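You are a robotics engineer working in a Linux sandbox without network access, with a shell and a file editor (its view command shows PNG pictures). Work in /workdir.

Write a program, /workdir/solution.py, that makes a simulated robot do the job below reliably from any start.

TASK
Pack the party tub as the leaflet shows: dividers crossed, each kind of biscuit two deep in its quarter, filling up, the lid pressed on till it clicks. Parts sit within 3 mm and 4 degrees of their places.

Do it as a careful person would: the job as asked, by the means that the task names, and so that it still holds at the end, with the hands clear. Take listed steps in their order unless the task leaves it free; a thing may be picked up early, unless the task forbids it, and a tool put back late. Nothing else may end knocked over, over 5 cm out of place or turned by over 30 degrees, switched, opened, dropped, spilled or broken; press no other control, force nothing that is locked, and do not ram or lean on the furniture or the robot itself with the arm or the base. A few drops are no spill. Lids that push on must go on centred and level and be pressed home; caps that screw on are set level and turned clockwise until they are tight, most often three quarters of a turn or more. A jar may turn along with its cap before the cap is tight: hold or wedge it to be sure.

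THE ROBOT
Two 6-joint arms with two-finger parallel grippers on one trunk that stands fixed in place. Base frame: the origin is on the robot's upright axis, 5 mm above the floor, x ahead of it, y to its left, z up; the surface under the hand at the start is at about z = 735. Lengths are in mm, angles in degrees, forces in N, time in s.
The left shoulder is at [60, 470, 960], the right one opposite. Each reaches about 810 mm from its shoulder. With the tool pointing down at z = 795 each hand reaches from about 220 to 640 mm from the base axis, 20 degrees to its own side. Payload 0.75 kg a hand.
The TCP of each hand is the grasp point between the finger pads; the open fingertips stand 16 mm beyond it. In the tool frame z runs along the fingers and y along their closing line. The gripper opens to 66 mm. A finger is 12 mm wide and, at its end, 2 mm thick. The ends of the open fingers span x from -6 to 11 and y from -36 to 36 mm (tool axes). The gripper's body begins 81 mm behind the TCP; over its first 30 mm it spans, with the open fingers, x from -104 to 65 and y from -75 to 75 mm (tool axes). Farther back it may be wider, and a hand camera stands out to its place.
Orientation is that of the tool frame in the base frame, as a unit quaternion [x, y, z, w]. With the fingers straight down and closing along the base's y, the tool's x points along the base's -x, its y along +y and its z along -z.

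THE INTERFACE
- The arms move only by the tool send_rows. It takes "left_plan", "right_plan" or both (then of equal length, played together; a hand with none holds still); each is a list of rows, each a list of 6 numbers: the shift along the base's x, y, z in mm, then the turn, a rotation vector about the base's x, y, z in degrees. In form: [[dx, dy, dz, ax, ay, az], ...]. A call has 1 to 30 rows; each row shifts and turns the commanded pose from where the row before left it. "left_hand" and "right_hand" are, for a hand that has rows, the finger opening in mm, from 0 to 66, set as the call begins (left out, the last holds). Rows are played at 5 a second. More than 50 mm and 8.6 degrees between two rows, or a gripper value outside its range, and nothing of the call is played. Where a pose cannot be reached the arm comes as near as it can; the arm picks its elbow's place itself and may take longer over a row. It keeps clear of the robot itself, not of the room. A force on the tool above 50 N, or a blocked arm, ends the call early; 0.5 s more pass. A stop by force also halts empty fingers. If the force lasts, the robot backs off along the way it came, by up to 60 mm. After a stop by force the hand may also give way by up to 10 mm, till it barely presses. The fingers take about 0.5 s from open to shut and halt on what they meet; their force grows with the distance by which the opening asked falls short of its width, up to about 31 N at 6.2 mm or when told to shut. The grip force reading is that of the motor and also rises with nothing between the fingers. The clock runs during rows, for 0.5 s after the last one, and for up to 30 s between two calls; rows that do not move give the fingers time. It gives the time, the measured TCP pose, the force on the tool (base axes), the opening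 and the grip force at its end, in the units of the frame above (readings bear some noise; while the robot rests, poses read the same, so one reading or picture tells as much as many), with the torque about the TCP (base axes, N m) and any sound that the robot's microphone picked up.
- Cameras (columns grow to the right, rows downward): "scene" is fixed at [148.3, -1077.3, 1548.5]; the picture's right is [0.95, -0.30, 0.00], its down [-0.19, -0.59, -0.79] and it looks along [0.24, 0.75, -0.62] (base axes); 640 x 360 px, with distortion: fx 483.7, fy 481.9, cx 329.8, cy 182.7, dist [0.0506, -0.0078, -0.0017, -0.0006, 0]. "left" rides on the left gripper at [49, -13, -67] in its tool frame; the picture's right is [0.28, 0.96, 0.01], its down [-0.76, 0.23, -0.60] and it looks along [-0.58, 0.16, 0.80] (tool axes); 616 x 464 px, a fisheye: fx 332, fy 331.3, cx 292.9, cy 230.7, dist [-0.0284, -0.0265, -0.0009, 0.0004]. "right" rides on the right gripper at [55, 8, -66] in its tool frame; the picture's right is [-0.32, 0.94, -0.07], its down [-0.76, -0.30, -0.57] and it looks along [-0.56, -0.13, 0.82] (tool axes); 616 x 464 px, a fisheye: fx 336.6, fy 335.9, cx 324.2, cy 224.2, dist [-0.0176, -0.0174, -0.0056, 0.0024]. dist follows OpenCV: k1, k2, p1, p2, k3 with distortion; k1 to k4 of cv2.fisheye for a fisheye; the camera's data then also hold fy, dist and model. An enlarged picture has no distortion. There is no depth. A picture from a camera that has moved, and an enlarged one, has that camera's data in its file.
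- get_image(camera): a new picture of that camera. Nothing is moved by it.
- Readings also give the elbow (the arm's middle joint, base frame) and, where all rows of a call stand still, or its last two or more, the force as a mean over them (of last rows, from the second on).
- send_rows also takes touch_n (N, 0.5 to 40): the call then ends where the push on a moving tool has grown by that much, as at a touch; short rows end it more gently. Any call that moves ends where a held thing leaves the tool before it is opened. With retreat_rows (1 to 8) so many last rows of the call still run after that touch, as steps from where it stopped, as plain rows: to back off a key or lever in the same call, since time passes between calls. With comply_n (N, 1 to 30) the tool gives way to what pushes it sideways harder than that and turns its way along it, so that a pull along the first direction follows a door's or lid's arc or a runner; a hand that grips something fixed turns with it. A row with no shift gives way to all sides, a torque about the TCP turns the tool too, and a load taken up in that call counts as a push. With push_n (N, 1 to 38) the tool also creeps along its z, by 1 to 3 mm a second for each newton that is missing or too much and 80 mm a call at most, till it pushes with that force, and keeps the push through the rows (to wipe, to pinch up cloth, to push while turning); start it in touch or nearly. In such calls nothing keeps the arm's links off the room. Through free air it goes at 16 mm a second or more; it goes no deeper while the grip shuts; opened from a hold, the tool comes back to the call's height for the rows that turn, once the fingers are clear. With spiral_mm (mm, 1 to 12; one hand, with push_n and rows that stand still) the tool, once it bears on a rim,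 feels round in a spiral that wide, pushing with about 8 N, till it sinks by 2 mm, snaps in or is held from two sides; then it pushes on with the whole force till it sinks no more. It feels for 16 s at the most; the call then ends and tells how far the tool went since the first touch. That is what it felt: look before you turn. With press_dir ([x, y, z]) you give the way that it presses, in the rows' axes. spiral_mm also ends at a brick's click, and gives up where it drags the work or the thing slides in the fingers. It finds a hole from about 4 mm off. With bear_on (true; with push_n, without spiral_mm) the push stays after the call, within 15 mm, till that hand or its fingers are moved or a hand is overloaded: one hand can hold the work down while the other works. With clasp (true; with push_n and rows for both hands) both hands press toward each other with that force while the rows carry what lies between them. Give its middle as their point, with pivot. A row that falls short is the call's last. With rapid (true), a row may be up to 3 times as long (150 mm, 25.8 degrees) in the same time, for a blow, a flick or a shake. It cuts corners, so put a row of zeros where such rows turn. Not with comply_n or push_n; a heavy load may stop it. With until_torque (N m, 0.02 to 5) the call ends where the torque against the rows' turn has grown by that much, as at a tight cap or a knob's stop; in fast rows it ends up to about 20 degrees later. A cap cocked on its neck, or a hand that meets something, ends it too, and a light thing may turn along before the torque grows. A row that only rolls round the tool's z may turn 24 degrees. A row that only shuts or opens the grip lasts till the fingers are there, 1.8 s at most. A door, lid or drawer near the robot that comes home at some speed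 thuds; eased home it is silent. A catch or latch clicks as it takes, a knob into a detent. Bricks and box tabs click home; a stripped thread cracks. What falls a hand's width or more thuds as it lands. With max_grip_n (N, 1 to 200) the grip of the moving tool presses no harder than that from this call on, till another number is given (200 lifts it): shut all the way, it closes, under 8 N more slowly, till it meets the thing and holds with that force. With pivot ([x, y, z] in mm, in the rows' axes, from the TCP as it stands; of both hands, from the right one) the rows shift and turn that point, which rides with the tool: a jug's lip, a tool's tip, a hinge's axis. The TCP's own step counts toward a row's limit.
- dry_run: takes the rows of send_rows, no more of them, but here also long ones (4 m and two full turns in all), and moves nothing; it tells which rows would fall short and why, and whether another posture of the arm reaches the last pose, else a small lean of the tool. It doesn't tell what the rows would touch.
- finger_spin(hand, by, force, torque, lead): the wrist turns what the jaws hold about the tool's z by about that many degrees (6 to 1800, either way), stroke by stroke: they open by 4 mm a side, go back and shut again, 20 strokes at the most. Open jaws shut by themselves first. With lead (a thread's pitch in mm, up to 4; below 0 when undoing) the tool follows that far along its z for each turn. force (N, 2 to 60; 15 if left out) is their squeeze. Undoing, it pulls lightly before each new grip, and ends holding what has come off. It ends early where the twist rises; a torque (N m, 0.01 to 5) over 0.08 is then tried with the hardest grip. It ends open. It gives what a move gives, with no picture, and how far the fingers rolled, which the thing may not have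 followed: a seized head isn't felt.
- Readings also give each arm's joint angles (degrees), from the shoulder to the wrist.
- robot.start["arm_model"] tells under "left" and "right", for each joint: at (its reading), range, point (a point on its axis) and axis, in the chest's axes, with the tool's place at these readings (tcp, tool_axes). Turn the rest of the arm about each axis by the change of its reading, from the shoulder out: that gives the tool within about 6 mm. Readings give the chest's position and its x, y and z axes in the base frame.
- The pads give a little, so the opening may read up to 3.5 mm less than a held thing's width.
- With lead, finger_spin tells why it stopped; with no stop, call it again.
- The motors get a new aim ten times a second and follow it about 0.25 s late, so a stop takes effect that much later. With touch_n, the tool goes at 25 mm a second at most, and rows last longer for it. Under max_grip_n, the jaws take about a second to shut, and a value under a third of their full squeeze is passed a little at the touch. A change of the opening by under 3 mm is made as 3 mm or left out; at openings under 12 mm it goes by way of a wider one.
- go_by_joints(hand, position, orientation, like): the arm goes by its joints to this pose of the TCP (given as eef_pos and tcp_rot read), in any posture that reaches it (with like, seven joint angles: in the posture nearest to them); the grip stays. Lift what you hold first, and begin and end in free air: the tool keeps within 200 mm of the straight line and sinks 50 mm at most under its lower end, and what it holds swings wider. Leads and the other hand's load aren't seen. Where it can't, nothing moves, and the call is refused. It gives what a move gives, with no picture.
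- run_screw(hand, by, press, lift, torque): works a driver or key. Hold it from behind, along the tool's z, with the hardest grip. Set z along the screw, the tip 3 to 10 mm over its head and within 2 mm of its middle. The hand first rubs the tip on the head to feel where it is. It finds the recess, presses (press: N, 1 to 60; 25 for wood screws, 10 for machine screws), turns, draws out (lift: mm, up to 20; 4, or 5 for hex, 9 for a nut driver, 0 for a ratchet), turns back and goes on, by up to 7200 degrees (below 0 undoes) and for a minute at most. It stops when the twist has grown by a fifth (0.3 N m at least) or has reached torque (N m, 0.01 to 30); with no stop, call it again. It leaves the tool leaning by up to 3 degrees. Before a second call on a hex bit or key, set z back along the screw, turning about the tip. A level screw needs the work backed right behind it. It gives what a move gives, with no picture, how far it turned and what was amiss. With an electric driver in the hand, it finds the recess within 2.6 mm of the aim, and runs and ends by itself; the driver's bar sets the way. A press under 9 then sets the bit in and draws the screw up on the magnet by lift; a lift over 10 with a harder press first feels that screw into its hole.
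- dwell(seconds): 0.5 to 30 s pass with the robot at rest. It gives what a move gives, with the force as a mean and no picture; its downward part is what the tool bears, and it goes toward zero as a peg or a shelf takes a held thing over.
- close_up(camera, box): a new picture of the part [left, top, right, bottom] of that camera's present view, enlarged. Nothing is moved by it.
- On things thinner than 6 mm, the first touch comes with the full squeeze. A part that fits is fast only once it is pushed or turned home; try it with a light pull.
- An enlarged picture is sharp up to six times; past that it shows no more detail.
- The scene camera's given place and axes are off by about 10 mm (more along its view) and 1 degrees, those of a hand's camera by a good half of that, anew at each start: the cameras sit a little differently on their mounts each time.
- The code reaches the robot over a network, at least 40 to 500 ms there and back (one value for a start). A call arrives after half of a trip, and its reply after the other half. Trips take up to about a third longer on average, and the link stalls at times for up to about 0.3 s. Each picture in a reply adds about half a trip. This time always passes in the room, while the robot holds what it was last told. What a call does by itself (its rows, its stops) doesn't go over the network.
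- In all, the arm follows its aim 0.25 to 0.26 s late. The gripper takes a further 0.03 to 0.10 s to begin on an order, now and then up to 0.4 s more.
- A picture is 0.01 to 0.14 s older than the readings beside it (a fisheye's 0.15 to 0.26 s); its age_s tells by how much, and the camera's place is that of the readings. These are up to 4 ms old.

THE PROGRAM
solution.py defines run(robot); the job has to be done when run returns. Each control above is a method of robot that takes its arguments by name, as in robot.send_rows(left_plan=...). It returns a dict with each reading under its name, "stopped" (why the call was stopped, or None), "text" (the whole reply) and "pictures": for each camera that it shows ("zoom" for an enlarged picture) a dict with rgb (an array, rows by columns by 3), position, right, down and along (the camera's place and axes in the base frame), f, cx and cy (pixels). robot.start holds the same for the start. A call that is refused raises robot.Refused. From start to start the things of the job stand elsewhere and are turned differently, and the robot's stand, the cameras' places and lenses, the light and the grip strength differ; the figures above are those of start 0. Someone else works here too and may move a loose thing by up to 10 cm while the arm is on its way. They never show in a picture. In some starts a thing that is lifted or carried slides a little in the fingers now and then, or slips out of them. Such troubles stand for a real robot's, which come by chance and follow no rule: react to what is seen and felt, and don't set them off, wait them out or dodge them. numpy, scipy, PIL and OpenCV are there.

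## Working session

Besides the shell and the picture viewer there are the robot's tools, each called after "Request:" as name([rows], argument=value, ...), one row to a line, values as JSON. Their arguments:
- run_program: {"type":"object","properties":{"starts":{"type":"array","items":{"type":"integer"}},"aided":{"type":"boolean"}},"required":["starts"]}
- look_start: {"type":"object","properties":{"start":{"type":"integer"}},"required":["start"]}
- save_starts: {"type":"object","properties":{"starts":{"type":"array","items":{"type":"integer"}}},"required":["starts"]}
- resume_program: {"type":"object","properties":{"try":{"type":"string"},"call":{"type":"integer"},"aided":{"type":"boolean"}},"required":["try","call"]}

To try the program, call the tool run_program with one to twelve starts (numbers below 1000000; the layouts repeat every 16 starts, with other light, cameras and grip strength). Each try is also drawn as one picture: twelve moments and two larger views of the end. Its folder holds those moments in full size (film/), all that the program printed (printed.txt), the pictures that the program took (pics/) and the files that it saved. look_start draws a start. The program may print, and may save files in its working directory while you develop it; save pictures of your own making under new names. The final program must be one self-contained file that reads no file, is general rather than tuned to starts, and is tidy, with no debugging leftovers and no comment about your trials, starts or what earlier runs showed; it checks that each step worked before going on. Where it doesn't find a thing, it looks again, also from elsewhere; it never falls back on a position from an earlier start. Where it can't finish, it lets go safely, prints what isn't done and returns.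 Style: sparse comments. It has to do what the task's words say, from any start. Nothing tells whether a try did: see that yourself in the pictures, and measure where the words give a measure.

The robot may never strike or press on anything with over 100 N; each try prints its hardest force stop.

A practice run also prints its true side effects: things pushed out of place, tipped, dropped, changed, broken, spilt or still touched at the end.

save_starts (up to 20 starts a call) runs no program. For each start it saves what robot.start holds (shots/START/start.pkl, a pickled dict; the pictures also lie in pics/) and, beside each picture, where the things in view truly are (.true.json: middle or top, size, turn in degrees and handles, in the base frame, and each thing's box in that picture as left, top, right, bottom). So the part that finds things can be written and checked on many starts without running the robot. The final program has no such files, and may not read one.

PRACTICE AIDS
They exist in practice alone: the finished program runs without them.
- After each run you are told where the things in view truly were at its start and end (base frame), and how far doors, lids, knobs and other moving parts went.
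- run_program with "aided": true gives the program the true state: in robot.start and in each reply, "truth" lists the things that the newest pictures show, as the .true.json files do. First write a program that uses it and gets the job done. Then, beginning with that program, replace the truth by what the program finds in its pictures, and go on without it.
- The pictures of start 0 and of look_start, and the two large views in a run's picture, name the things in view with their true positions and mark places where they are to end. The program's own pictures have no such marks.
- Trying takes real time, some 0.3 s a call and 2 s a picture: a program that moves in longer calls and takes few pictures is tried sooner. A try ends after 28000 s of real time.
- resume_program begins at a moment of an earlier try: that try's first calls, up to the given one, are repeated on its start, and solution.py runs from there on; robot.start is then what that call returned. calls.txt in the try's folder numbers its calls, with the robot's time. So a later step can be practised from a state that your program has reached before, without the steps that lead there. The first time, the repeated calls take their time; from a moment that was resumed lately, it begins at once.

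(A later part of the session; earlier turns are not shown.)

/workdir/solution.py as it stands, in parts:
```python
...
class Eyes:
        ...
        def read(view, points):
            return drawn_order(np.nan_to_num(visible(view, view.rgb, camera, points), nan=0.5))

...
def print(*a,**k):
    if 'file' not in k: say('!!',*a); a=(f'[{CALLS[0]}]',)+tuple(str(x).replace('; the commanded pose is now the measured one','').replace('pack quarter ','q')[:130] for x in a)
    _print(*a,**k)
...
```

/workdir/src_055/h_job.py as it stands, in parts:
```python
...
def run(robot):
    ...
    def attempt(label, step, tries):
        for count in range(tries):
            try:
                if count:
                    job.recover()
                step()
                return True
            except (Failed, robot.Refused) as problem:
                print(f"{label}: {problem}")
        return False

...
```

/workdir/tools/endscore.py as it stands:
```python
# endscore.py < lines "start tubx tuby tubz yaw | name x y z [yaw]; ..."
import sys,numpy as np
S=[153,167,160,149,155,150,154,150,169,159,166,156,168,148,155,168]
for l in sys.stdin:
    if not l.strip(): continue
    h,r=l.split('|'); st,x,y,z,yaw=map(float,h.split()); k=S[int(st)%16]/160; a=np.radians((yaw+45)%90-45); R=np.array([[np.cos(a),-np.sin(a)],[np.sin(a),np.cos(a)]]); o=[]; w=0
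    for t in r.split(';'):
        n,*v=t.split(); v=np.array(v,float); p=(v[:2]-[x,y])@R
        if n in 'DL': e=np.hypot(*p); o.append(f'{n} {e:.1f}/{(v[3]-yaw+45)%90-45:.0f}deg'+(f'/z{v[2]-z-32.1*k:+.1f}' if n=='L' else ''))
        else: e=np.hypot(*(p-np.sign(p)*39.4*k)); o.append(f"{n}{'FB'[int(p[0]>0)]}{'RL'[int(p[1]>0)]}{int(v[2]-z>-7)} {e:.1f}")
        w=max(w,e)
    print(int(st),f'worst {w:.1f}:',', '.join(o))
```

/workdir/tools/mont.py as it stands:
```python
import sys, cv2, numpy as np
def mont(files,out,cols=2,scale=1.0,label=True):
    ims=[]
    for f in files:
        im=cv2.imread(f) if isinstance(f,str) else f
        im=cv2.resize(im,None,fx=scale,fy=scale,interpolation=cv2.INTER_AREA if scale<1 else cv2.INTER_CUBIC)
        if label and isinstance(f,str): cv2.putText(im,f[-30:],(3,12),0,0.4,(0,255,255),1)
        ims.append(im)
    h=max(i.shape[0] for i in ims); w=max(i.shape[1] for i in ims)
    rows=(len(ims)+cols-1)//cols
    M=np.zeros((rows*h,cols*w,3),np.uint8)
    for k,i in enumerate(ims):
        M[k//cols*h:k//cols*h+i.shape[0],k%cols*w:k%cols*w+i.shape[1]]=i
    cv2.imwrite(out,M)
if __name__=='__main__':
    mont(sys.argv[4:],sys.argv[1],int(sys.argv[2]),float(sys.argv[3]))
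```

Request:
run_program(starts=[142,143,144,145,146,147,148,149], aided=false)

```text
start 142: the program ran to its end; ended at 1187 s after 644 calls; force stops 0; side effects: none; picture: runs/056_start142/film.png
truly, at the start (base frame, mm): party tub middle [329.0, -77.0, 754.0], turned -90.0 degrees; tub divider middle [350.0, -408.0, 756.0], turned -174.0 degrees; tub divider middle [355.0, -461.0, 756.0], turned -156.0 degrees; chocolate biscuit middle [364.0, 186.0, 741.0], turned -153.0 degrees; chocolate biscuit middle [385.0, 128.0, 741.0], turned 51.0 degrees; pandan biscuit middle [370.0, 242.0, 741.0], turned 24.0 degrees; pandan biscuit middle [315.0, 109.0, 741.0], turned 38.0 degrees; strawberry biscuit middle [289.0, 312.0, 741.0], turned 10.0 degrees; strawberry biscuit middle [300.0, 175.0, 741.0], turned 46.0 degrees; butter biscuit middle [288.0, 235.0, 741.0], turned 57.0 degrees; butter biscuit middle [357.0, 305.0, 741.0], turned -122.0 degrees; tub lid middle [412.0, -289.0, 755.0], turned -74.0 degrees; biscuit tray middle [325.0, 214.0, 737.0], turned -82.0 degrees; lower bearing block middle [447.0, 327.0, 741.0], turned -91.0 degrees; middle bearing block middle [523.0, 330.0, 754.0], turned -83.0 degrees; lid board middle [343.0, -341.0, 741.0], turned -84.0 degrees
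truly, at the end (base frame, mm): party tub middle [329.0, -78.0, 754.0], turned -90.0 degrees; tub divider middle [329.0, -78.0, 752.0], turned -90.0 degrees; tub divider middle [328.0, -78.0, 752.0], turned -180.0 degrees; chocolate biscuit middle [365.0, -39.0, 741.0], turned -17.0 degrees; chocolate biscuit middle [367.0, -39.0, 753.0], turned 155.0 degrees; pandan biscuit middle [367.0, -116.0, 753.0], turned 86.0 degrees; pandan biscuit middle [366.0, -115.0, 741.0], turned 46.0 degrees; strawberry biscuit middle [292.0, -115.0, 753.0], turned -36.0 degrees; strawberry biscuit middle [291.0, -116.0, 741.0], turned -162.0 degrees; butter biscuit middle [290.0, -42.0, 741.0], turned 11.0 degrees; butter biscuit middle [291.0, -41.0, 753.0], turned -137.0 degrees; tub lid middle [329.0, -78.0, 786.0], turned 0.0 degrees; lid board middle [342.0, -343.0, 741.0], turned -84.0 degrees; lower bearing block middle [459.0, 443.0, 741.0], turned -27.0 degrees; middle bearing block middle [507.0, 402.0, 754.0], turned -78.0 degrees; lower bearing block middle [447.0, 327.0, 741.0], turned -91.0 degrees

start 143: the program ran to its end; ended at 809 s after 530 calls; force stops 0; side effects: none; picture: runs/056_start143/film.png
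truly, at the start (base frame, mm): party tub middle [439.0, -220.0, 759.0], turned -98.0 degrees; tub divider middle [407.0, -584.0, 761.0], turned 176.0 degrees; tub divider middle [396.0, -625.0, 761.0], turned 172.0 degrees; chocolate biscuit middle [345.0, 28.0, 745.0], turned -92.0 degrees; chocolate biscuit middle [308.0, 98.0, 745.0], turned -51.0 degrees; pandan biscuit middle [388.0, 65.0, 745.0], turned -82.0 degrees; pandan biscuit middle [360.0, 135.0, 745.0], turned -164.0 degrees; strawberry biscuit middle [415.0, 2.0, 745.0], turned -84.0 degrees; strawberry biscuit middle [290.0, 162.0, 745.0], turned 84.0 degrees; butter biscuit middle [359.0, -46.0, 745.0], turned -37.0 degrees; butter biscuit middle [366.0, 205.0, 745.0], turned 0.0 degrees; tub lid middle [417.0, -448.0, 760.0], turned 107.0 degrees; biscuit tray middle [353.0, 81.0, 739.0], turned -73.0 degrees; lower bearing block middle [476.0, 230.0, 743.0], turned -56.0 degrees; middle bearing block middle [529.0, 190.0, 754.0], turned -27.0 degrees; lower bearing block middle [409.0, 321.0, 743.0], turned -94.0 degrees
truly, at the end (base frame, mm): party tub middle [439.0, -220.0, 759.0], turned -98.0 degrees; tub divider middle [439.0, -220.0, 756.0], turned -98.0 degrees; tub divider middle [439.0, -220.0, 756.0], turned 172.0 degrees; chocolate biscuit middle [485.0, -186.0, 745.0], turned -167.0 degrees; chocolate biscuit middle [485.0, -184.0, 757.0], turned -127.0 degrees; pandan biscuit middle [474.0, -266.0, 745.0], turned -157.0 degrees; pandan biscuit middle [473.0, -267.0, 757.0], turned 129.0 degrees; strawberry biscuit middle [392.0, -255.0, 745.0], turned 65.0 degrees; strawberry biscuit middle [393.0, -256.0, 757.0], turned 18.0 degrees; butter biscuit middle [404.0, -174.0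, 745.0], turned -23.0 degrees; butter biscuit middle [403.0, -173.0, 757.0], turned -24.0 degrees; tub lid middle [439.0, -220.0, 793.0], turned 172.0 degrees; lid board middle [412.0, -512.0, 745.0], turned -94.0 degrees; handwheel roller middle [370.0, 666.0, 769.0], turned -28.0 degrees; lower bearing block middle [409.0, 321.0, 743.0], turned -94.0 degrees; middle bearing block middle [483.0, 303.0, 754.0], turned -136.0 degrees
[498] press the lid on: the right arm was stopped: stopped in row 7 (right hand): the held thing left the tool

start 144: the program ran to its end; ended at 964 s after 560 calls; force stops 0; side effects: none; picture: runs/056_start144/film.png
truly, at the start (base frame, mm): party tub middle [383.0, -60.0, 757.0], turned -98.0 degrees; tub divider middle [326.0, -404.0, 759.0], turned -174.0 degrees; tub divider middle [347.0, -438.0, 759.0], turned -175.0 degrees; pandan biscuit middle [371.0, 67.0, 744.0], turned 18.0 degrees; pandan biscuit middle [302.0, 269.0, 744.0], turned -10.0 degrees; chocolate biscuit middle [391.0, 127.0, 744.0], turned 37.0 degrees; chocolate biscuit middle [326.0, 204.0, 744.0], turned -118.0 degrees; strawberry biscuit middle [306.0, 137.0, 744.0], turned 66.0 degrees; strawberry biscuit middle [378.0, 229.0, 744.0], turned 40.0 degrees; butter biscuit middle [385.0, 293.0, 744.0], turned 77.0 degrees; butter biscuit middle [313.0, 83.0, 744.0], turned -99.0 degrees; tub lid middle [305.0, -270.0, 758.0], turned -165.0 degrees; biscuit tray middle [346.0, 184.0, 739.0], turned -87.0 degrees; lower bearing block middle [356.0, 378.0, 743.0], turned -107.0 degrees; middle bearing block middle [486.0, 348.0, 754.0], turned -96.0 degrees; lower bearing block middle [441.0, 391.0, 743.0], turned -52.0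 degrees
truly, at the end (base frame, mm): party tub middle [384.0, -62.0, 757.0], turned -98.0 degrees; tub divider middle [385.0, -62.0, 755.0], turned -98.0 degrees; tub divider middle [384.0, -63.0, 755.0], turned 172.0 degrees; pandan biscuit middle [426.0, -31.0, 756.0], turned 50.0 degrees; chocolate biscuit middle [417.0, -104.0, 744.0], turned 99.0 degrees; chocolate biscuit middle [417.0, -105.0, 756.0], turned -71.0 degrees; strawberry biscuit middle [342.0, -94.0, 744.0], turned 35.0 degrees; strawberry biscuit middle [343.0, -94.0, 756.0], turned 103.0 degrees; butter biscuit middle [353.0, -19.0, 756.0], turned -62.0 degrees; butter biscuit middle [352.0, -20.0, 744.0], turned 126.0 degrees; tub lid middle [384.0, -62.0, 788.0], turned -98.0 degrees; lower bearing block middle [356.0, 378.0, 743.0], turned -107.0 degrees; lid board middle [319.0, -338.0, 744.0], turned -84.0 degrees; lower bearing block middle [441.0, 391.0, 743.0], turned -52.0 degrees; middle bearing block middle [484.0, 471.0, 754.0], turned -62.0 degrees; middle bearing block middle [486.0, 348.0, 754.0], turned -96.0 degrees

start 145: the program ran to its end; ended at 592 s after 388 calls; force stops 0; side effects: none; picture: runs/056_start145/film.png
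truly, at the start (base frame, mm): party tub middle [401.0, -345.0, 760.0], turned -95.0 degrees; tub divider middle [297.0, -692.0, 761.0], turned 157.0 degrees; tub divider middle [296.0, -741.0, 761.0], turned 157.0 degrees; pandan biscuit middle [369.0, 54.0, 745.0], turned -62.0 degrees; pandan biscuit middle [418.0, -16.0, 745.0], turned 78.0 degrees; chocolate biscuit middle [352.0, -188.0, 745.0], turned -126.0 degrees; chocolate biscuit middle [436.0, -118.0, 745.0], turned 88.0 degrees; strawberry biscuit middle [368.0, -119.0, 745.0], turned 99.0 degrees; strawberry biscuit middle [437.0, 56.0, 745.0], turned 148.0 degrees; butter biscuit middle [348.0, -25.0, 745.0], turned -80.0 degrees; butter biscuit middle [437.0, -181.0, 745.0], turned 164.0 degrees; tub lid middle [319.0, -558.0, 760.0], turned 2.0 degrees; biscuit tray middle [394.0, -69.0, 740.0], turned -90.0 degrees; lower bearing block middle [542.0, 63.0, 745.0], turned -49.0 degrees; lid board middle [326.0, -624.0, 746.0], turned -113.0 degrees; lower bearing block middle [561.0, 150.0, 745.0], turned -45.0 degrees
truly, at the end (base frame, mm): party tub middle [396.0, -346.0, 760.0], turned -96.0 degrees; tub divider middle [396.0, -346.0, 757.0], turned -96.0 degrees; tub divider middle [397.0, -346.0, 757.0], turned 174.0 degrees; pandan biscuit middle [441.0, -310.0, 758.0], turned -152.0 degrees; pandan biscuit middle [442.0, -309.0, 746.0], turned 32.0 degrees; chocolate biscuit middle [431.0, -390.0, 746.0], turned 100.0 degrees; chocolate biscuit middle [433.0, -391.0, 758.0], turned 55.0 degrees; strawberry biscuit middle [351.0, -382.0, 746.0], turned 39.0 degrees; strawberry biscuit middle [351.0, -383.0, 758.0], turned 88.0 degrees; butter biscuit middle [359.0, -301.0, 758.0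], turned -98.0 degrees; butter biscuit middle [359.0, -302.0, 746.0], turned 134.0 degrees; tub lid middle [396.0, -346.0, 794.0], turned -6.0 degrees; lid board middle [326.0, -624.0, 746.0], turned -113.0 degrees; handwheel roller middle [694.0, 496.0, 772.0], turned -107.0 degrees

start 146: the program ran to its end; ended at 885 s after 492 calls; force stops 0; side effects: none; picture: runs/056_start146/film.png
truly, at the start (base frame, mm): party tub middle [314.0, -282.0, 756.0], turned -96.0 degrees; tub divider middle [251.0, -602.0, 758.0], turned 170.0 degrees; tub divider middle [228.0, -672.0, 758.0], turned 171.0 degrees; pandan biscuit middle [259.0, 87.0, 743.0], turned -112.0 degrees; pandan biscuit middle [286.0, 142.0, 743.0], turned -69.0 degrees; chocolate biscuit middle [300.0, 1.0, 743.0], turned -131.0 degrees; chocolate biscuit middle [261.0, -45.0, 743.0], turned -129.0 degrees; strawberry biscuit middle [242.0, 31.0, 743.0], turned 127.0 degrees; strawberry biscuit middle [313.0, 56.0, 743.0], turned -144.0 degrees; butter biscuit middle [353.0, 145.0, 743.0], turned 74.0 degrees; butter biscuit middle [199.0, -48.0, 743.0], turned 100.0 degrees; tub lid middle [252.0, -474.0, 757.0], turned -107.0 degrees; biscuit tray middle [271.0, 53.0, 738.0], turned -112.0 degrees; lid board middle [247.0, -549.0, 743.0], turned -99.0 degrees; lower bearing block middle [417.0, 98.0, 742.0], turned -45.0 degrees; middle bearing block middle [501.0, 119.0, 755.0], turned -96.0 degrees
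truly, at the end (base frame, mm): party tub middle [315.0, -282.0, 756.0], turned -96.0 degrees; tub divider middle [315.0, -282.0, 754.0], turned -96.0 degrees; tub divider middle [315.0, -282.0, 754.0], turned 174.0 degrees; pandan biscuit middle [358.0, -247.0, 743.0], turned -159.0 degrees; pandan biscuit middle [358.0, -247.0, 755.0], turned 132.0 degrees; chocolate biscuit middle [350.0, -325.0, 755.0], turned -131.0 degrees; chocolate biscuit middle [350.0, -324.0, 743.0], turned 171.0 degrees; strawberry biscuit middle [272.0, -317.0, 743.0], turned -84.0 degrees; strawberry biscuit middle [271.0, -316.0, 755.0], turned -99.0 degrees; butter biscuit middle [280.0, -238.0, 755.0], turned -3.0 degrees; butter biscuit middle [281.0, -239.0, 743.0], turned -103.0 degrees; tub lid middle [315.0, -282.0, 789.0], turned -96.0 degrees; lid board middle [247.0, -548.0, 743.0], turned -99.0 degrees; handwheel roller middle [504.0, 661.0, 771.0], turned -44.0 degrees; lower bearing block middle [434.0, 239.0, 742.0], turned -59.0 degrees; middle bearing block middle [509.0, 216.0, 755.0], turned -79.0 degrees
[249] pack the biscuits: the pandan biscuit 5 has moved

start 147: the program ran to its end; ended at 1157 s after 694 calls; force stops 0; side effects: none; picture: runs/056_start147/film.png
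truly, at the start (base frame, mm): party tub middle [486.0, -114.0, 769.0], turned -84.0 degrees; tub divider middle [628.0, -431.0, 771.0], turned -163.0 degrees; tub divider middle [663.0, -467.0, 771.0], turned -136.0 degrees; chocolate biscuit middle [433.0, 33.0, 757.0], turned 94.0 degrees; chocolate biscuit middle [332.0, 154.0, 757.0], turned -49.0 degrees; pandan biscuit middle [431.0, 150.0, 757.0], turned 166.0 degrees; pandan biscuit middle [410.0, 84.0, 757.0], turned -93.0 degrees; strawberry biscuit middle [399.0, 249.0, 757.0], turned -66.0 degrees; strawberry biscuit middle [347.0, 101.0, 757.0], turned -86.0 degrees; butter biscuit middle [334.0, 217.0, 757.0], turned 6.0 degrees; butter biscuit middle [341.0, 6.0, 757.0], turned -169.0 degrees; tub lid middle [577.0, -302.0, 770.0], turned -21.0 degrees; biscuit tray middle [382.0, 133.0, 752.0], turned -84.0 degrees; lower bearing block middle [508.0, 288.0, 757.0], turned -56.0 degrees; lower bearing block middle [461.0, 365.0, 757.0], turned -35.0 degrees; middle bearing block middle [620.0, 282.0, 769.0], turned -16.0 degrees
truly, at the end (base frame, mm): party tub middle [487.0, -116.0, 769.0], turned -84.0 degrees; tub divider middle [487.0, -116.0, 767.0], turned -84.0 degrees; tub divider middle [486.0, -116.0, 767.0], turned -174.0 degrees; chocolate biscuit middle [520.0, -75.0, 767.0], turned -142.0 degrees; pandan biscuit middle [527.0, -148.0, 768.0], turned 71.0 degrees; pandan biscuit middle [527.0, -148.0, 757.0], turned -131.0 degrees; strawberry biscuit middle [453.0, -155.0, 768.0], turned -116.0 degrees; strawberry biscuit middle [455.0, -157.0, 757.0], turned 178.0 degrees; butter biscuit middle [446.0, -83.0, 768.0], turned -58.0 degrees; butter biscuit middle [447.0, -85.0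, 757.0], turned -19.0 degrees; tub lid middle [487.0, -116.0, 799.0], turned 6.0 degrees; lower bearing block middle [461.0, 365.0, 757.0], turned -35.0 degrees; middle bearing block middle [528.0, 437.0, 769.0], turned -78.0 degrees; lower bearing block middle [508.0, 288.0, 757.0], turned -56.0 degrees; lid board middle [582.0, -383.0, 757.0], turned -46.0 degrees; upper bearing block middle [631.0, 452.0, 768.0], turned -60.0 degrees
[125] pack the biscuits: the butter biscuit 1 has moved
[641] press the lid on: the lid lies askew on the tub

start 148: the program ran to its end; ended at 1114 s after 628 calls; force stops 0; side effects: none; picture: runs/056_start148/film.png
truly, at the start (base frame, mm): party tub middle [422.0, -43.0, 761.0], turned -99.0 degrees; tub divider middle [411.0, -379.0, 763.0], turned -166.0 degrees; tub divider middle [423.0, -417.0, 763.0], turned -168.0 degrees; chocolate biscuit middle [423.0, 273.0, 749.0], turned -60.0 degrees; chocolate biscuit middle [352.0, 113.0, 749.0], turned -87.0 degrees; pandan biscuit middle [360.0, 262.0, 749.0], turned -174.0 degrees; pandan biscuit middle [435.0, 133.0, 749.0], turned -25.0 degrees; strawberry biscuit middle [354.0, 178.0, 749.0], turned 18.0 degrees; strawberry biscuit middle [459.0, 323.0, 749.0], turned 61.0 degrees; butter biscuit middle [426.0, 186.0, 749.0], turned 48.0 degrees; butter biscuit middle [365.0, 317.0, 749.0], turned -104.0 degrees; tub lid middle [388.0, -271.0, 762.0], turned 23.0 degrees; biscuit tray middle [403.0, 224.0, 744.0], turned -91.0 degrees; lower bearing block middle [543.0, 363.0, 748.0], turned -88.0 degrees; lower bearing block middle [475.0, 448.0, 748.0], turned -47.0 degrees; middle bearing block middle [597.0, 328.0, 760.0], turned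 -55.0 degrees
truly, at the end (base frame, mm): party tub middle [422.0, -44.0, 761.0], turned -100.0 degrees; tub divider middle [422.0, -44.0, 759.0], turned 80.0 degrees; tub divider middle [422.0, -43.0, 759.0], turned 171.0 degrees; chocolate biscuit middle [465.0, -12.0, 760.0], turned -73.0 degrees; pandan biscuit middle [453.0, -86.0, 760.0], turned 166.0 degrees; pandan biscuit middle [453.0, -87.0, 748.0], turned -45.0 degrees; strawberry biscuit middle [378.0, -74.0, 748.0], turned -21.0 degrees; strawberry biscuit middle [378.0, -74.0, 760.0], turned 10.0 degrees; butter biscuit middle [390.0, 0.0, 748.0], turned -13.0 degrees; butter biscuit middle [390.0, 0.0, 759.0], turned 105.0 degrees; tub lid middle [422.0, -44.0, 793.0], turned 81.0 degrees; lower bearing block middle [475.0, 448.0, 748.0], turned -47.0 degrees; lid board middle [394.0, -314.0, 748.0], turned -76.0 degrees; middle bearing block middle [569.0, 430.0, 760.0], turned -115.0 degrees; lower bearing block middle [543.0, 363.0, 748.0], turned -88.0 degrees; biscuit tray middle [403.0, 224.0, 744.0], turned -91.0 degrees

start 149: the program ran to its end; ended at 1033 s after 636 calls; force stops 0; side effects: none; picture: runs/056_start149/film.png
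truly, at the start (base frame, mm): party tub middle [420.0, -34.0, 763.0], turned -67.0 degrees; tub divider middle [435.0, -371.0, 764.0], turned -173.0 degrees; tub divider middle [434.0, -406.0, 764.0], turned -167.0 degrees; pandan biscuit middle [316.0, 181.0, 750.0], turned -135.0 degrees; pandan biscuit middle [292.0, 312.0, 750.0], turned 0.0 degrees; chocolate biscuit middle [248.0, 150.0, 750.0], turned -97.0 degrees; chocolate biscuit middle [319.0, 115.0, 750.0], turned -175.0 degrees; strawberry biscuit middle [233.0, 303.0, 750.0], turned -80.0 degrees; strawberry biscuit middle [309.0, 250.0, 750.0], turned -175.0 degrees; butter biscuit middle [263.0, 99.0, 750.0], turned 115.0 degrees; butter biscuit middle [247.0, 220.0, 750.0], turned 111.0 degrees; tub lid middle [439.0, -258.0, 763.0], turned -80.0 degrees; biscuit tray middle [281.0, 199.0, 746.0], turned -82.0 degrees; middle bearing block middle [470.0, 316.0, 762.0], turned -137.0 degrees; lid board middle [427.0, -306.0, 750.0], turned -83.0 degrees; lower bearing block middle [395.0, 375.0, 750.0], turned -31.0 degrees
truly, at the end (base frame, mm): party tub middle [417.0, -34.0, 763.0], turned -68.0 degrees; tub divider middle [418.0, -34.0, 761.0], turned -68.0 degrees; tub divider middle [417.0, -34.0, 761.0], turned 22.0 degrees; pandan biscuit middle [439.0, 13.0, 762.0], turned 165.0 degrees; pandan biscuit middle [438.0, 12.0, 750.0], turned -31.0 degrees; chocolate biscuit middle [467.0, -54.0, 762.0], turned -52.0 degrees; chocolate biscuit middle [465.0, -56.0, 750.0], turned 154.0 degrees; strawberry biscuit middle [397.0, -82.0, 762.0], turned -63.0 degrees; strawberry biscuit middle [398.0, -82.0, 750.0], turned 111.0 degrees; butter biscuit middle [371.0, -13.0, 750.0], turned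 174.0 degrees; butter biscuit middle [370.0, -12.0, 762.0], turned -36.0 degrees; tub lid middle [417.0, -34.0, 794.0], turned -68.0 degrees; lower bearing block middle [404.0, 459.0, 750.0], turned -81.0 degrees; lower bearing block middle [395.0, 375.0, 750.0], turned -31.0 degrees; middle bearing block middle [477.0, 454.0, 762.0], turned -78.0 degrees; upper bearing block middle [514.0, 382.0, 761.0], turned -131.0 degrees
[492] press the lid on: the right arm was stopped: stopped in row 8 (right hand): the held thing left the tool
```

```bash
cd /workdir && python3 tools/endscore.py <<'E'
142 329 -78 754 -90 | D 329 -78 752 -90; D 328 -78 752 -180; c 365 -39 741; c 367 -39 753; p 367 -116 753; p 366 -115 741; s 292 -115 753; s 291 -116 741; b 290 -42 741; b 291 -41 753; L 329 -78 786 0
143 439 -220 759 -98 | D 439 -220 756 -98; D 439 -220 756 172; c 485 -186 745; c 485 -184 757; p 474 -266 745; p 473 -267 757; s 392 -255 745; s 393 -256 757; b 404 -174 745; b 403 -173 757; L 439 -220 793 172
144 384 -62 757 -98 | D 385 -62 755 -98; D 384 -63 755 172; p 426 -31 756; c 417 -104 744; c 417 -105 756; s 342 -94 744; s 343 -94 756; b 353 -19 756; b 352 -20 744; L 384 -62 788 -98
145 396 -346 760 -96 | D 396 -346 757 -96; D 397 -346 757 174; p 441 -310 758; p 442 -309 746; c 431 -390 746; c 433 -391 758; s 351 -382 746; s 351 -383 758; b 359 -301 758; b 359 -302 746; L 396 -346 794 -6
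146 315 -282 756 -96 | D 315 -282 754 -96; D 315 -282 754 174; p 358 -247 743; p 358 -247 755; c 350 -325 755; c 350 -324 743; s 272 -317 743; s 271 -316 755; b 280 -238 755; b 281 -239 743; L 315 -282 789 -96
147 487 -116 769 -84 | D 487 -116 767 -84; D 486 -116 767 -174; c 520 -75 767; p 527 -148 768; p 527 -148 757; s 453 -155 768; s 455 -157 757; b 446 -83 768; b 447 -85 757; L 487 -116 799 6
148 422 -44 761 -100 | D 422 -44 759 80; D 422 -43 759 171; c 465 -12 760; p 453 -86 760; p 453 -87 748; s 378 -74 748; s 378 -74 760; b 390 0 748; b 390 0 759; L 422 -44 793 81
149 417 -34 763 -68 | D 418 -34 761 -68; D 417 -34 761 22; p 439 13 762; p 438 12 750; c 467 -54 762; c 465 -56 750; s 397 -82 762; s 398 -82 750; b 371 -13 750; b 370 -12 762; L 417 -34 794 -68
E
for s in 142 143 144 145 146 147 148 149; do echo "== $s: $(grep -c SOUND runs/056_start$s/trace.txt) sounds"; grep -E "SOUND|STOPPED" runs/056_start$s/trace.txt; cat runs/056_start$s/printed.txt; done
```

```text
142 worst 2.3: D 0.0/0deg, D 1.0/0deg, cBL0 2.3, cBL1 0.8, pBR1 0.2, pBR0 1.7, sFR1 1.7, sFR0 0.2, bFL0 2.3, bFL1 1.2, L 0.0/0deg/z+0.9
143 worst 1.4: D 0.0/0deg, D 0.0/0deg, cBL0 1.4, cBL1 1.1, pBR0 0.8, pBR1 1.2, sFR0 0.3, sFR1 1.1, bFL0 0.8, bFL1 0.8, L 0.0/0deg/z+0.3
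144 worst 1.6: D 1.0/0deg, D 1.0/0deg, pBL1 1.2, cBR0 1.1, cBR1 1.0, sFR0 0.6, sFR1 1.6, bFL1 1.2, bFL0 0.6, L 0.0/0deg/z+0.3
145 worst 2.0: D 0.0/0deg, D 1.0/0deg, pBL1 0.6, pBL0 0.9, cBR0 2.0, cBR1 0.4, sFR0 0.6, sFR1 0.4, bFL1 0.4, bFL0 1.3, L 0.0/0deg/z+0.5
146 worst 1.3: D 0.0/0deg, D 0.0/0deg, pBL0 0.3, pBL1 0.3, cBR1 0.3, cBR0 1.3, sFR0 0.3, sFR1 1.3, bFL1 0.7, bFL0 1.1, L 0.0/0deg/z+0.9
147 worst 1.9: D 0.0/0deg, D 1.0/0deg, cBL1 0.8, pBR1 0.7, pBR0 0.7, sFR1 1.9, sFR0 0.9, bFL1 0.8, bFL0 1.7, L 0.0/0deg/z+0.1
148 worst 2.2: D 0.0/0deg, D 1.0/1deg, cBL1 1.6, pBR1 2.2, pBR0 1.2, sFR0 1.0, sFR1 1.0, bFL0 1.1, bFL1 1.1, L 0.0/1deg/z+0.9
149 worst 2.2: D 1.0/0deg, D 0.0/0deg, pBL1 1.9, pBL0 2.2, cBR1 2.0, cBR0 1.6, sFR1 0.4, sFR0 1.4, bFL0 2.2, bFL1 1.9, L 0.0/0deg/z+0.9
== 142: 1 sounds
[641] SOUND heard snap
== 143: 1 sounds
[498] STOPPED stopped in row 7 (right hand): the held thing left the tool; the commanded pose is now the measured one
[527] SOUND heard snap
[498] press the lid on: the right arm was stopped: stopped in row 7 (right hand): the held thing left the tool
== 144: 1 sounds
[557] SOUND heard snap
== 145: 1 sounds
[385] SOUND heard snap
== 146: 1 sounds
[489] SOUND heard snap
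[249] pack the biscuits: the pandan biscuit 5 has moved
== 147: 1 sounds
[691] SOUND heard snap
[125] pack the biscuits: the butter biscuit 1 has moved
[641] press the lid on: the lid lies askew on the tub
== 148: 1 sounds
[625] SOUND heard snap
== 149: 1 sounds
[492] STOPPED stopped in row 8 (right hand): the held thing left the tool; the commanded pose is now the measured one
[633] SOUND heard snap
[492] press the lid on: the right arm was stopped: stopped in row 8 (right hand): the held thing left the tool
```

View /workdir/runs/056_start147/film.png

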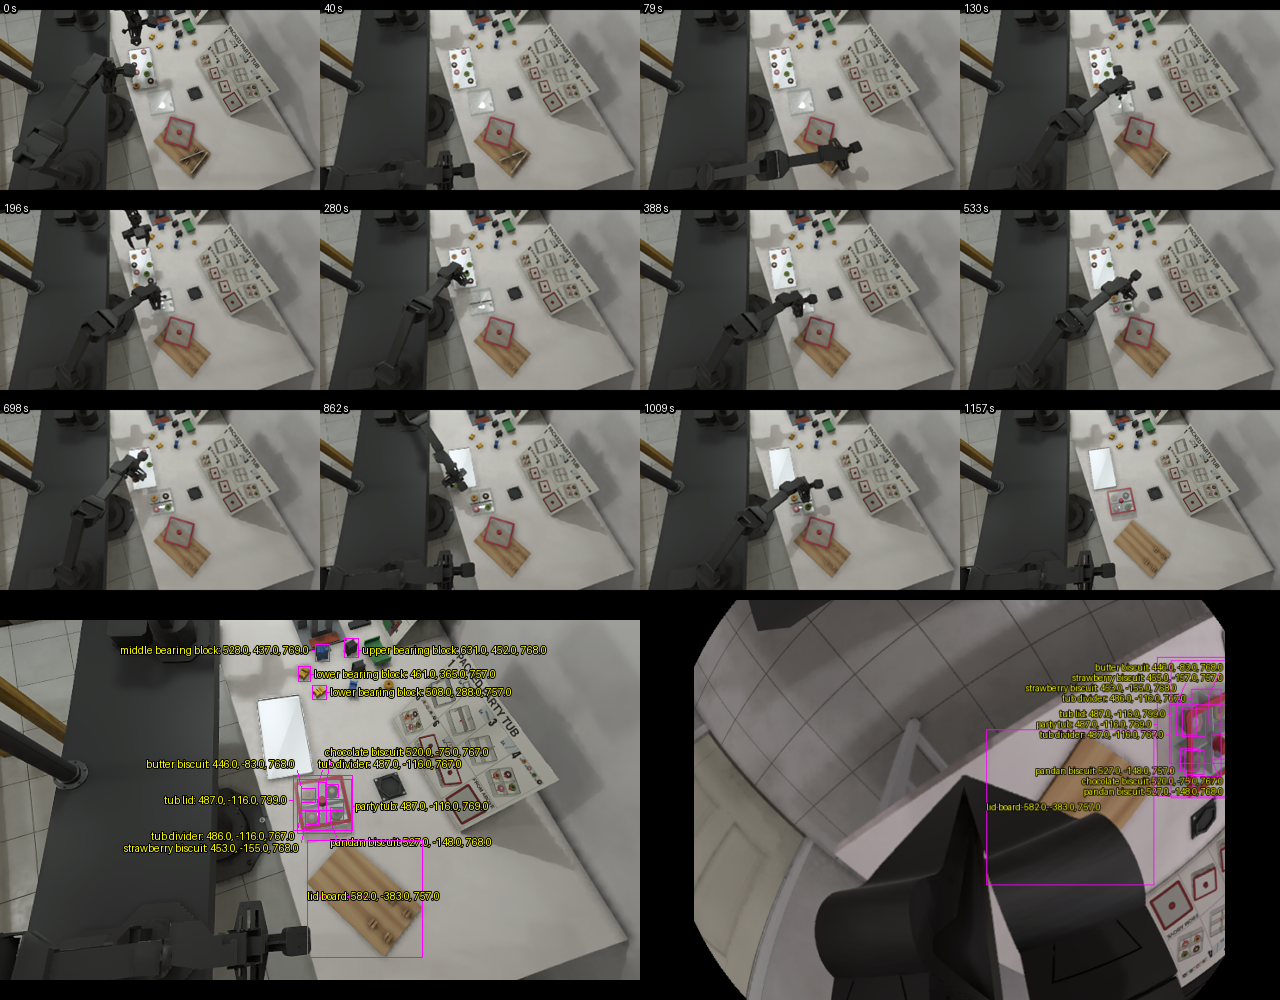

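```bash
cd /workdir; cat tools/tr.sh; cat tools/views.py; grep -n "==" runs/056_start147/trace.txt | tail -50 | cut -c1-100 | awk '{printf "%s | ", $0} END {print ""}'; tools/tr.sh 056_start147 622 642 | cut -c1-170 | tail -50
```

```text
#!/bin/bash
# tr.sh run from to [pattern]
awk -F'[][]' -v a=$2 -v b=$3 '$2>=a && $2<=b' /workdir/runs/$1/trace.txt | grep -v "trial n" | grep -E "${4:-.}" | sed -E 's/ +/ /g; s/change in (right|left) frame//; s/ biscuit//g; s/surprise/s/; s/share //' | awk '/ accept /{sub(/^\[[0-9]+\] accept [^:]*:/,""); printf " =>%s", $0; next} {printf "\n%s", $0} END{print ""}' | cut -c1-${W:-190}
# views.py run cols scale calls...   (no calls: list)
import sys,pickle,cv2; sys.path.insert(0,'/workdir/tools')
from mont import mont
V=pickle.load(open(f'/workdir/runs/{sys.argv[1]}/views.pkl','rb'))
if len(sys.argv)<3: print(' '.join(f'{n}{c[0]}' for n,c,_ in V))
else: mont([cv2.imdecode(b,1) for a in sys.argv[4:] for n,c,b in V if n==int(a)],'/workdir/view/a.png',int(sys.argv[2]),float(sys.argv[3]))
1121:[544] == note_hold right pandan biscuit 5 | 1122:[545] == deliver_biscuit right | 1123:[545] == hover right | 1139:[554] == check_quarter 2 | 1140:[554] == look_into_tub right | 1156:[556] == fetch_biscuit 3 | 1164:[559] == take_biscuit chocolate biscuit 6 left | 1176:[575] == note_hold left chocolate biscuit 6 | 1177:[576] == deliver_biscuit left | 1178:[576] == set_down left | 1185:[585] == fetch_biscuit 3 | 1198:[588] == take_biscuit chocolate biscuit 6 right | 1210:[605] == note_hold right chocolate biscuit 6 | 1211:[606] == deliver_biscuit right | 1212:[606] == hover right | 1228:[614] == check_quarter 3 | 1229:[614] == look_into_tub right | 1245:[616] == close_tub | 1246:[616] == fetch_lid | 1247:[616] == pack_biscuits | 1248:[616] == take_lid |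 1249:[616] == locate right lid | 1259:[623] == note_hold right lid | 1260:[625] == set_lid | 1261:[625] == hover right | 1268:[629] == hover right | 1283:[641] == recover | 1284:[641] == close_tub | 1285:[641] == fetch_lid | 1286:[641] == take_lid | 1287:[641] == locate right lid | 1297:[649] == note_hold right lid | 1298:[651] == put_down right | 1300:[653] == note_loss lid | 1302:[655] == pack_biscuits | 1303:[655] == check_quarter 0 | 1304:[655] == look_into_tub right | 1320:[657] == check_quarter 1 | 1321:[657] == look_into_tub right | 1337:[659] == check_quarter 2 | 1338:[659] == look_into_tub right | 1354:[661] == check_quarter 3 | 1355:[661] == look_into_tub right | 1371:[663] == take_lid | 1372:[663] == locate right lid | 1382:[671] == note_hold right lid | 1383:[673] == set_lid | 1384:[673] == hover right | 1391:[675] == hover right | 1405:[685] == press_lid | 

[622] go right calls 1 err [-0.2 0.1 -0.2 0.0 -0.1 0.1] F [5.6, 1.69, 4.62]
[623] grip 0.0 200 -> 22.9 33.2
[623] close_on lid tips in thing [-0.7 0.5 12.3] pitch 0 depth 15.3 F 33.2
[623] == note_hold right lid
[625] == set_lid
[625] == hover right
[628] go right calls 3 err [-0.8 -0.6 -0.8 -0.1 0.1 -0.1] F [-19.35, -17.03, -1.95]
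[629] fit right lid n45/47 0.96 s 0.6 =>  [-0.1 0.0 0.4 0.2 -0.2 -0.2] k 0.924
[629] held lid True slide [-0.0 0.0 0.0 0.0 -0.0 -0.0]
[629] fit right tub n188/204 0.92 s 0.3 =>  [-0.1 -0.1 0.0 -0.0 0.0 0.1] k 0.924
[629] == hover right
[634] go right calls 5 err [ 0.6 1.3 0.9 0.3 -0.2 0.2] F [17.32, 15.19, -4.26]
[635] fit right lid n46/47 0.98 s 0.2 =>  [ 0.0 0.0 0.0 0.0 -0.0 -0.0] k 0.924
[635] held lid True slide [ 0.0 -0.0 0.0 0.0 -0.0 -0.0]
[635] fit right tub n155/171 0.91 s 0.3 =>  [-0.1 0.1 0.2 -0.0 0.0 0.1] k 0.924
[636] go right calls 1 err [-0.7 0.5 -1.9 0.1 0.1 0.1] F [5.29, 5.26, 3.82]
[638] grip 40.9 -> 40.7 0.0
[641] fit right lid n72/80 0.90 s 0.9 =>  [ 1.0 -1.6 -1.8 1.3 0.8 0.4] k 0.924
[641] fit right tub n190/203 0.94 s 0.4 =>  [-0.6 0.8 -0.1 -0.0 -0.0 -0.1] k 0.924
[641] LID est False [-1.9 -0.3 3.8 -0.2 1.5 -0.2] | true
[641] !! press the lid on: the lid lies askew on the tub
[641] == recover
[641] == close_tub
[641] == fetch_lid
[641] == take_lid
[641] == locate right lid
```

```bash
cd /workdir && python3 - <<'E'
p='src/h_job.py'; s=open(p).read()
assert s.count('except (Failed, robot.Refused) as problem:')==1
s=s.replace('except (Failed, robot.Refused) as problem:','except Exception as problem:')
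open(p,'w').write(s)
E
tools/build.sh && python3 - <<'E'
import ast,re,collections
s=open('/workdir/solution.py').read(); t=ast.parse(s)
words=collections.Counter(re.findall(r'[A-Za-z_]\w*',s))
names=set()
for n in ast.walk(t):
    if isinstance(n,(ast.FunctionDef,ast.ClassDef)): names.add(n.name)
    if isinstance(n,ast.Name) and isinstance(n.ctx,ast.Store): names.add(n.id)
    if isinstance(n,ast.Attribute) and isinstance(n.ctx,ast.Store): names.add(n.attr)
    if isinstance(n,ast.arg): names.add(n.arg)
print('used once:',[n for n in names if words[n]<2])
print('longest line',max(map(len,s.splitlines())))
E
grep -nE "truth|open\(|pickle|imwrite|print\(|sleep|TODO|debug|start [0-9]" solution.py; grep -nE "^\s*#|  # " solution.py | grep -v -- "-----"; md5sum solution.py
```

```text
2454 solution.py
used once: ['__getitem__']
longest line 137
2444:                print(f"{label}: {problem}")
2454:        print("Not done:", "; ".join(label for label, _, _ in steps))
182:# An outline is a list of (channel, pieces, roughness in mm). A piece of edge is three points:
183:# its middle, its end, and a point on the side where the channel is higher.
223:        # a divider has much the colour of the table, so any edge counts for something
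238:        # colour ratios put a blurred edge too far into its darker side
266:            # neighbouring pieces share their errors
290:# Sizes are those of a tub 160 mm wide; the scale of the set at hand is estimated from the pictures.
291:# Each shape has its origin in the middle of its foot and gives the outline seen from an eye.
301:# the lowest corners of the gripper's body and camera, in the tool's frame
595:        # one of the two points beside a clear wall may be seen through it
632:# front left, front right, back right, back left: in the tub, and as drawn on the leaflet
745:        # a large patch of the same colour would gain by swelling
831:        # for each joint, the covariance of its command and its friction
991:            # asked for less than its least step, the gripper makes that step, or none, and bears down no further
999:            # a step must not begin in touch
1257:            # each biscuit entered corrects the camera's place
1298:            # another kind may cover this one
1413:# the loaded hand swings outward as it comes down
1925:        # turned aside, its ends pass the rim with room to spare
2096:            # up to about 100 degrees it stands on its rim, beyond that it falls on its face
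2150:        # touching down would drag what lies below; the fingers get deeper if they lean away from the wall
2210:            # through the clear walls, as the dividers would be in the way
2256:        # the play in the joints makes the tips fall short, so the camera tells how far is left
2276:        # sliding may take the whole tub along, so every third time the biscuit is taken out instead
a896141791145c695398203eb1a4839f  solution.py
```

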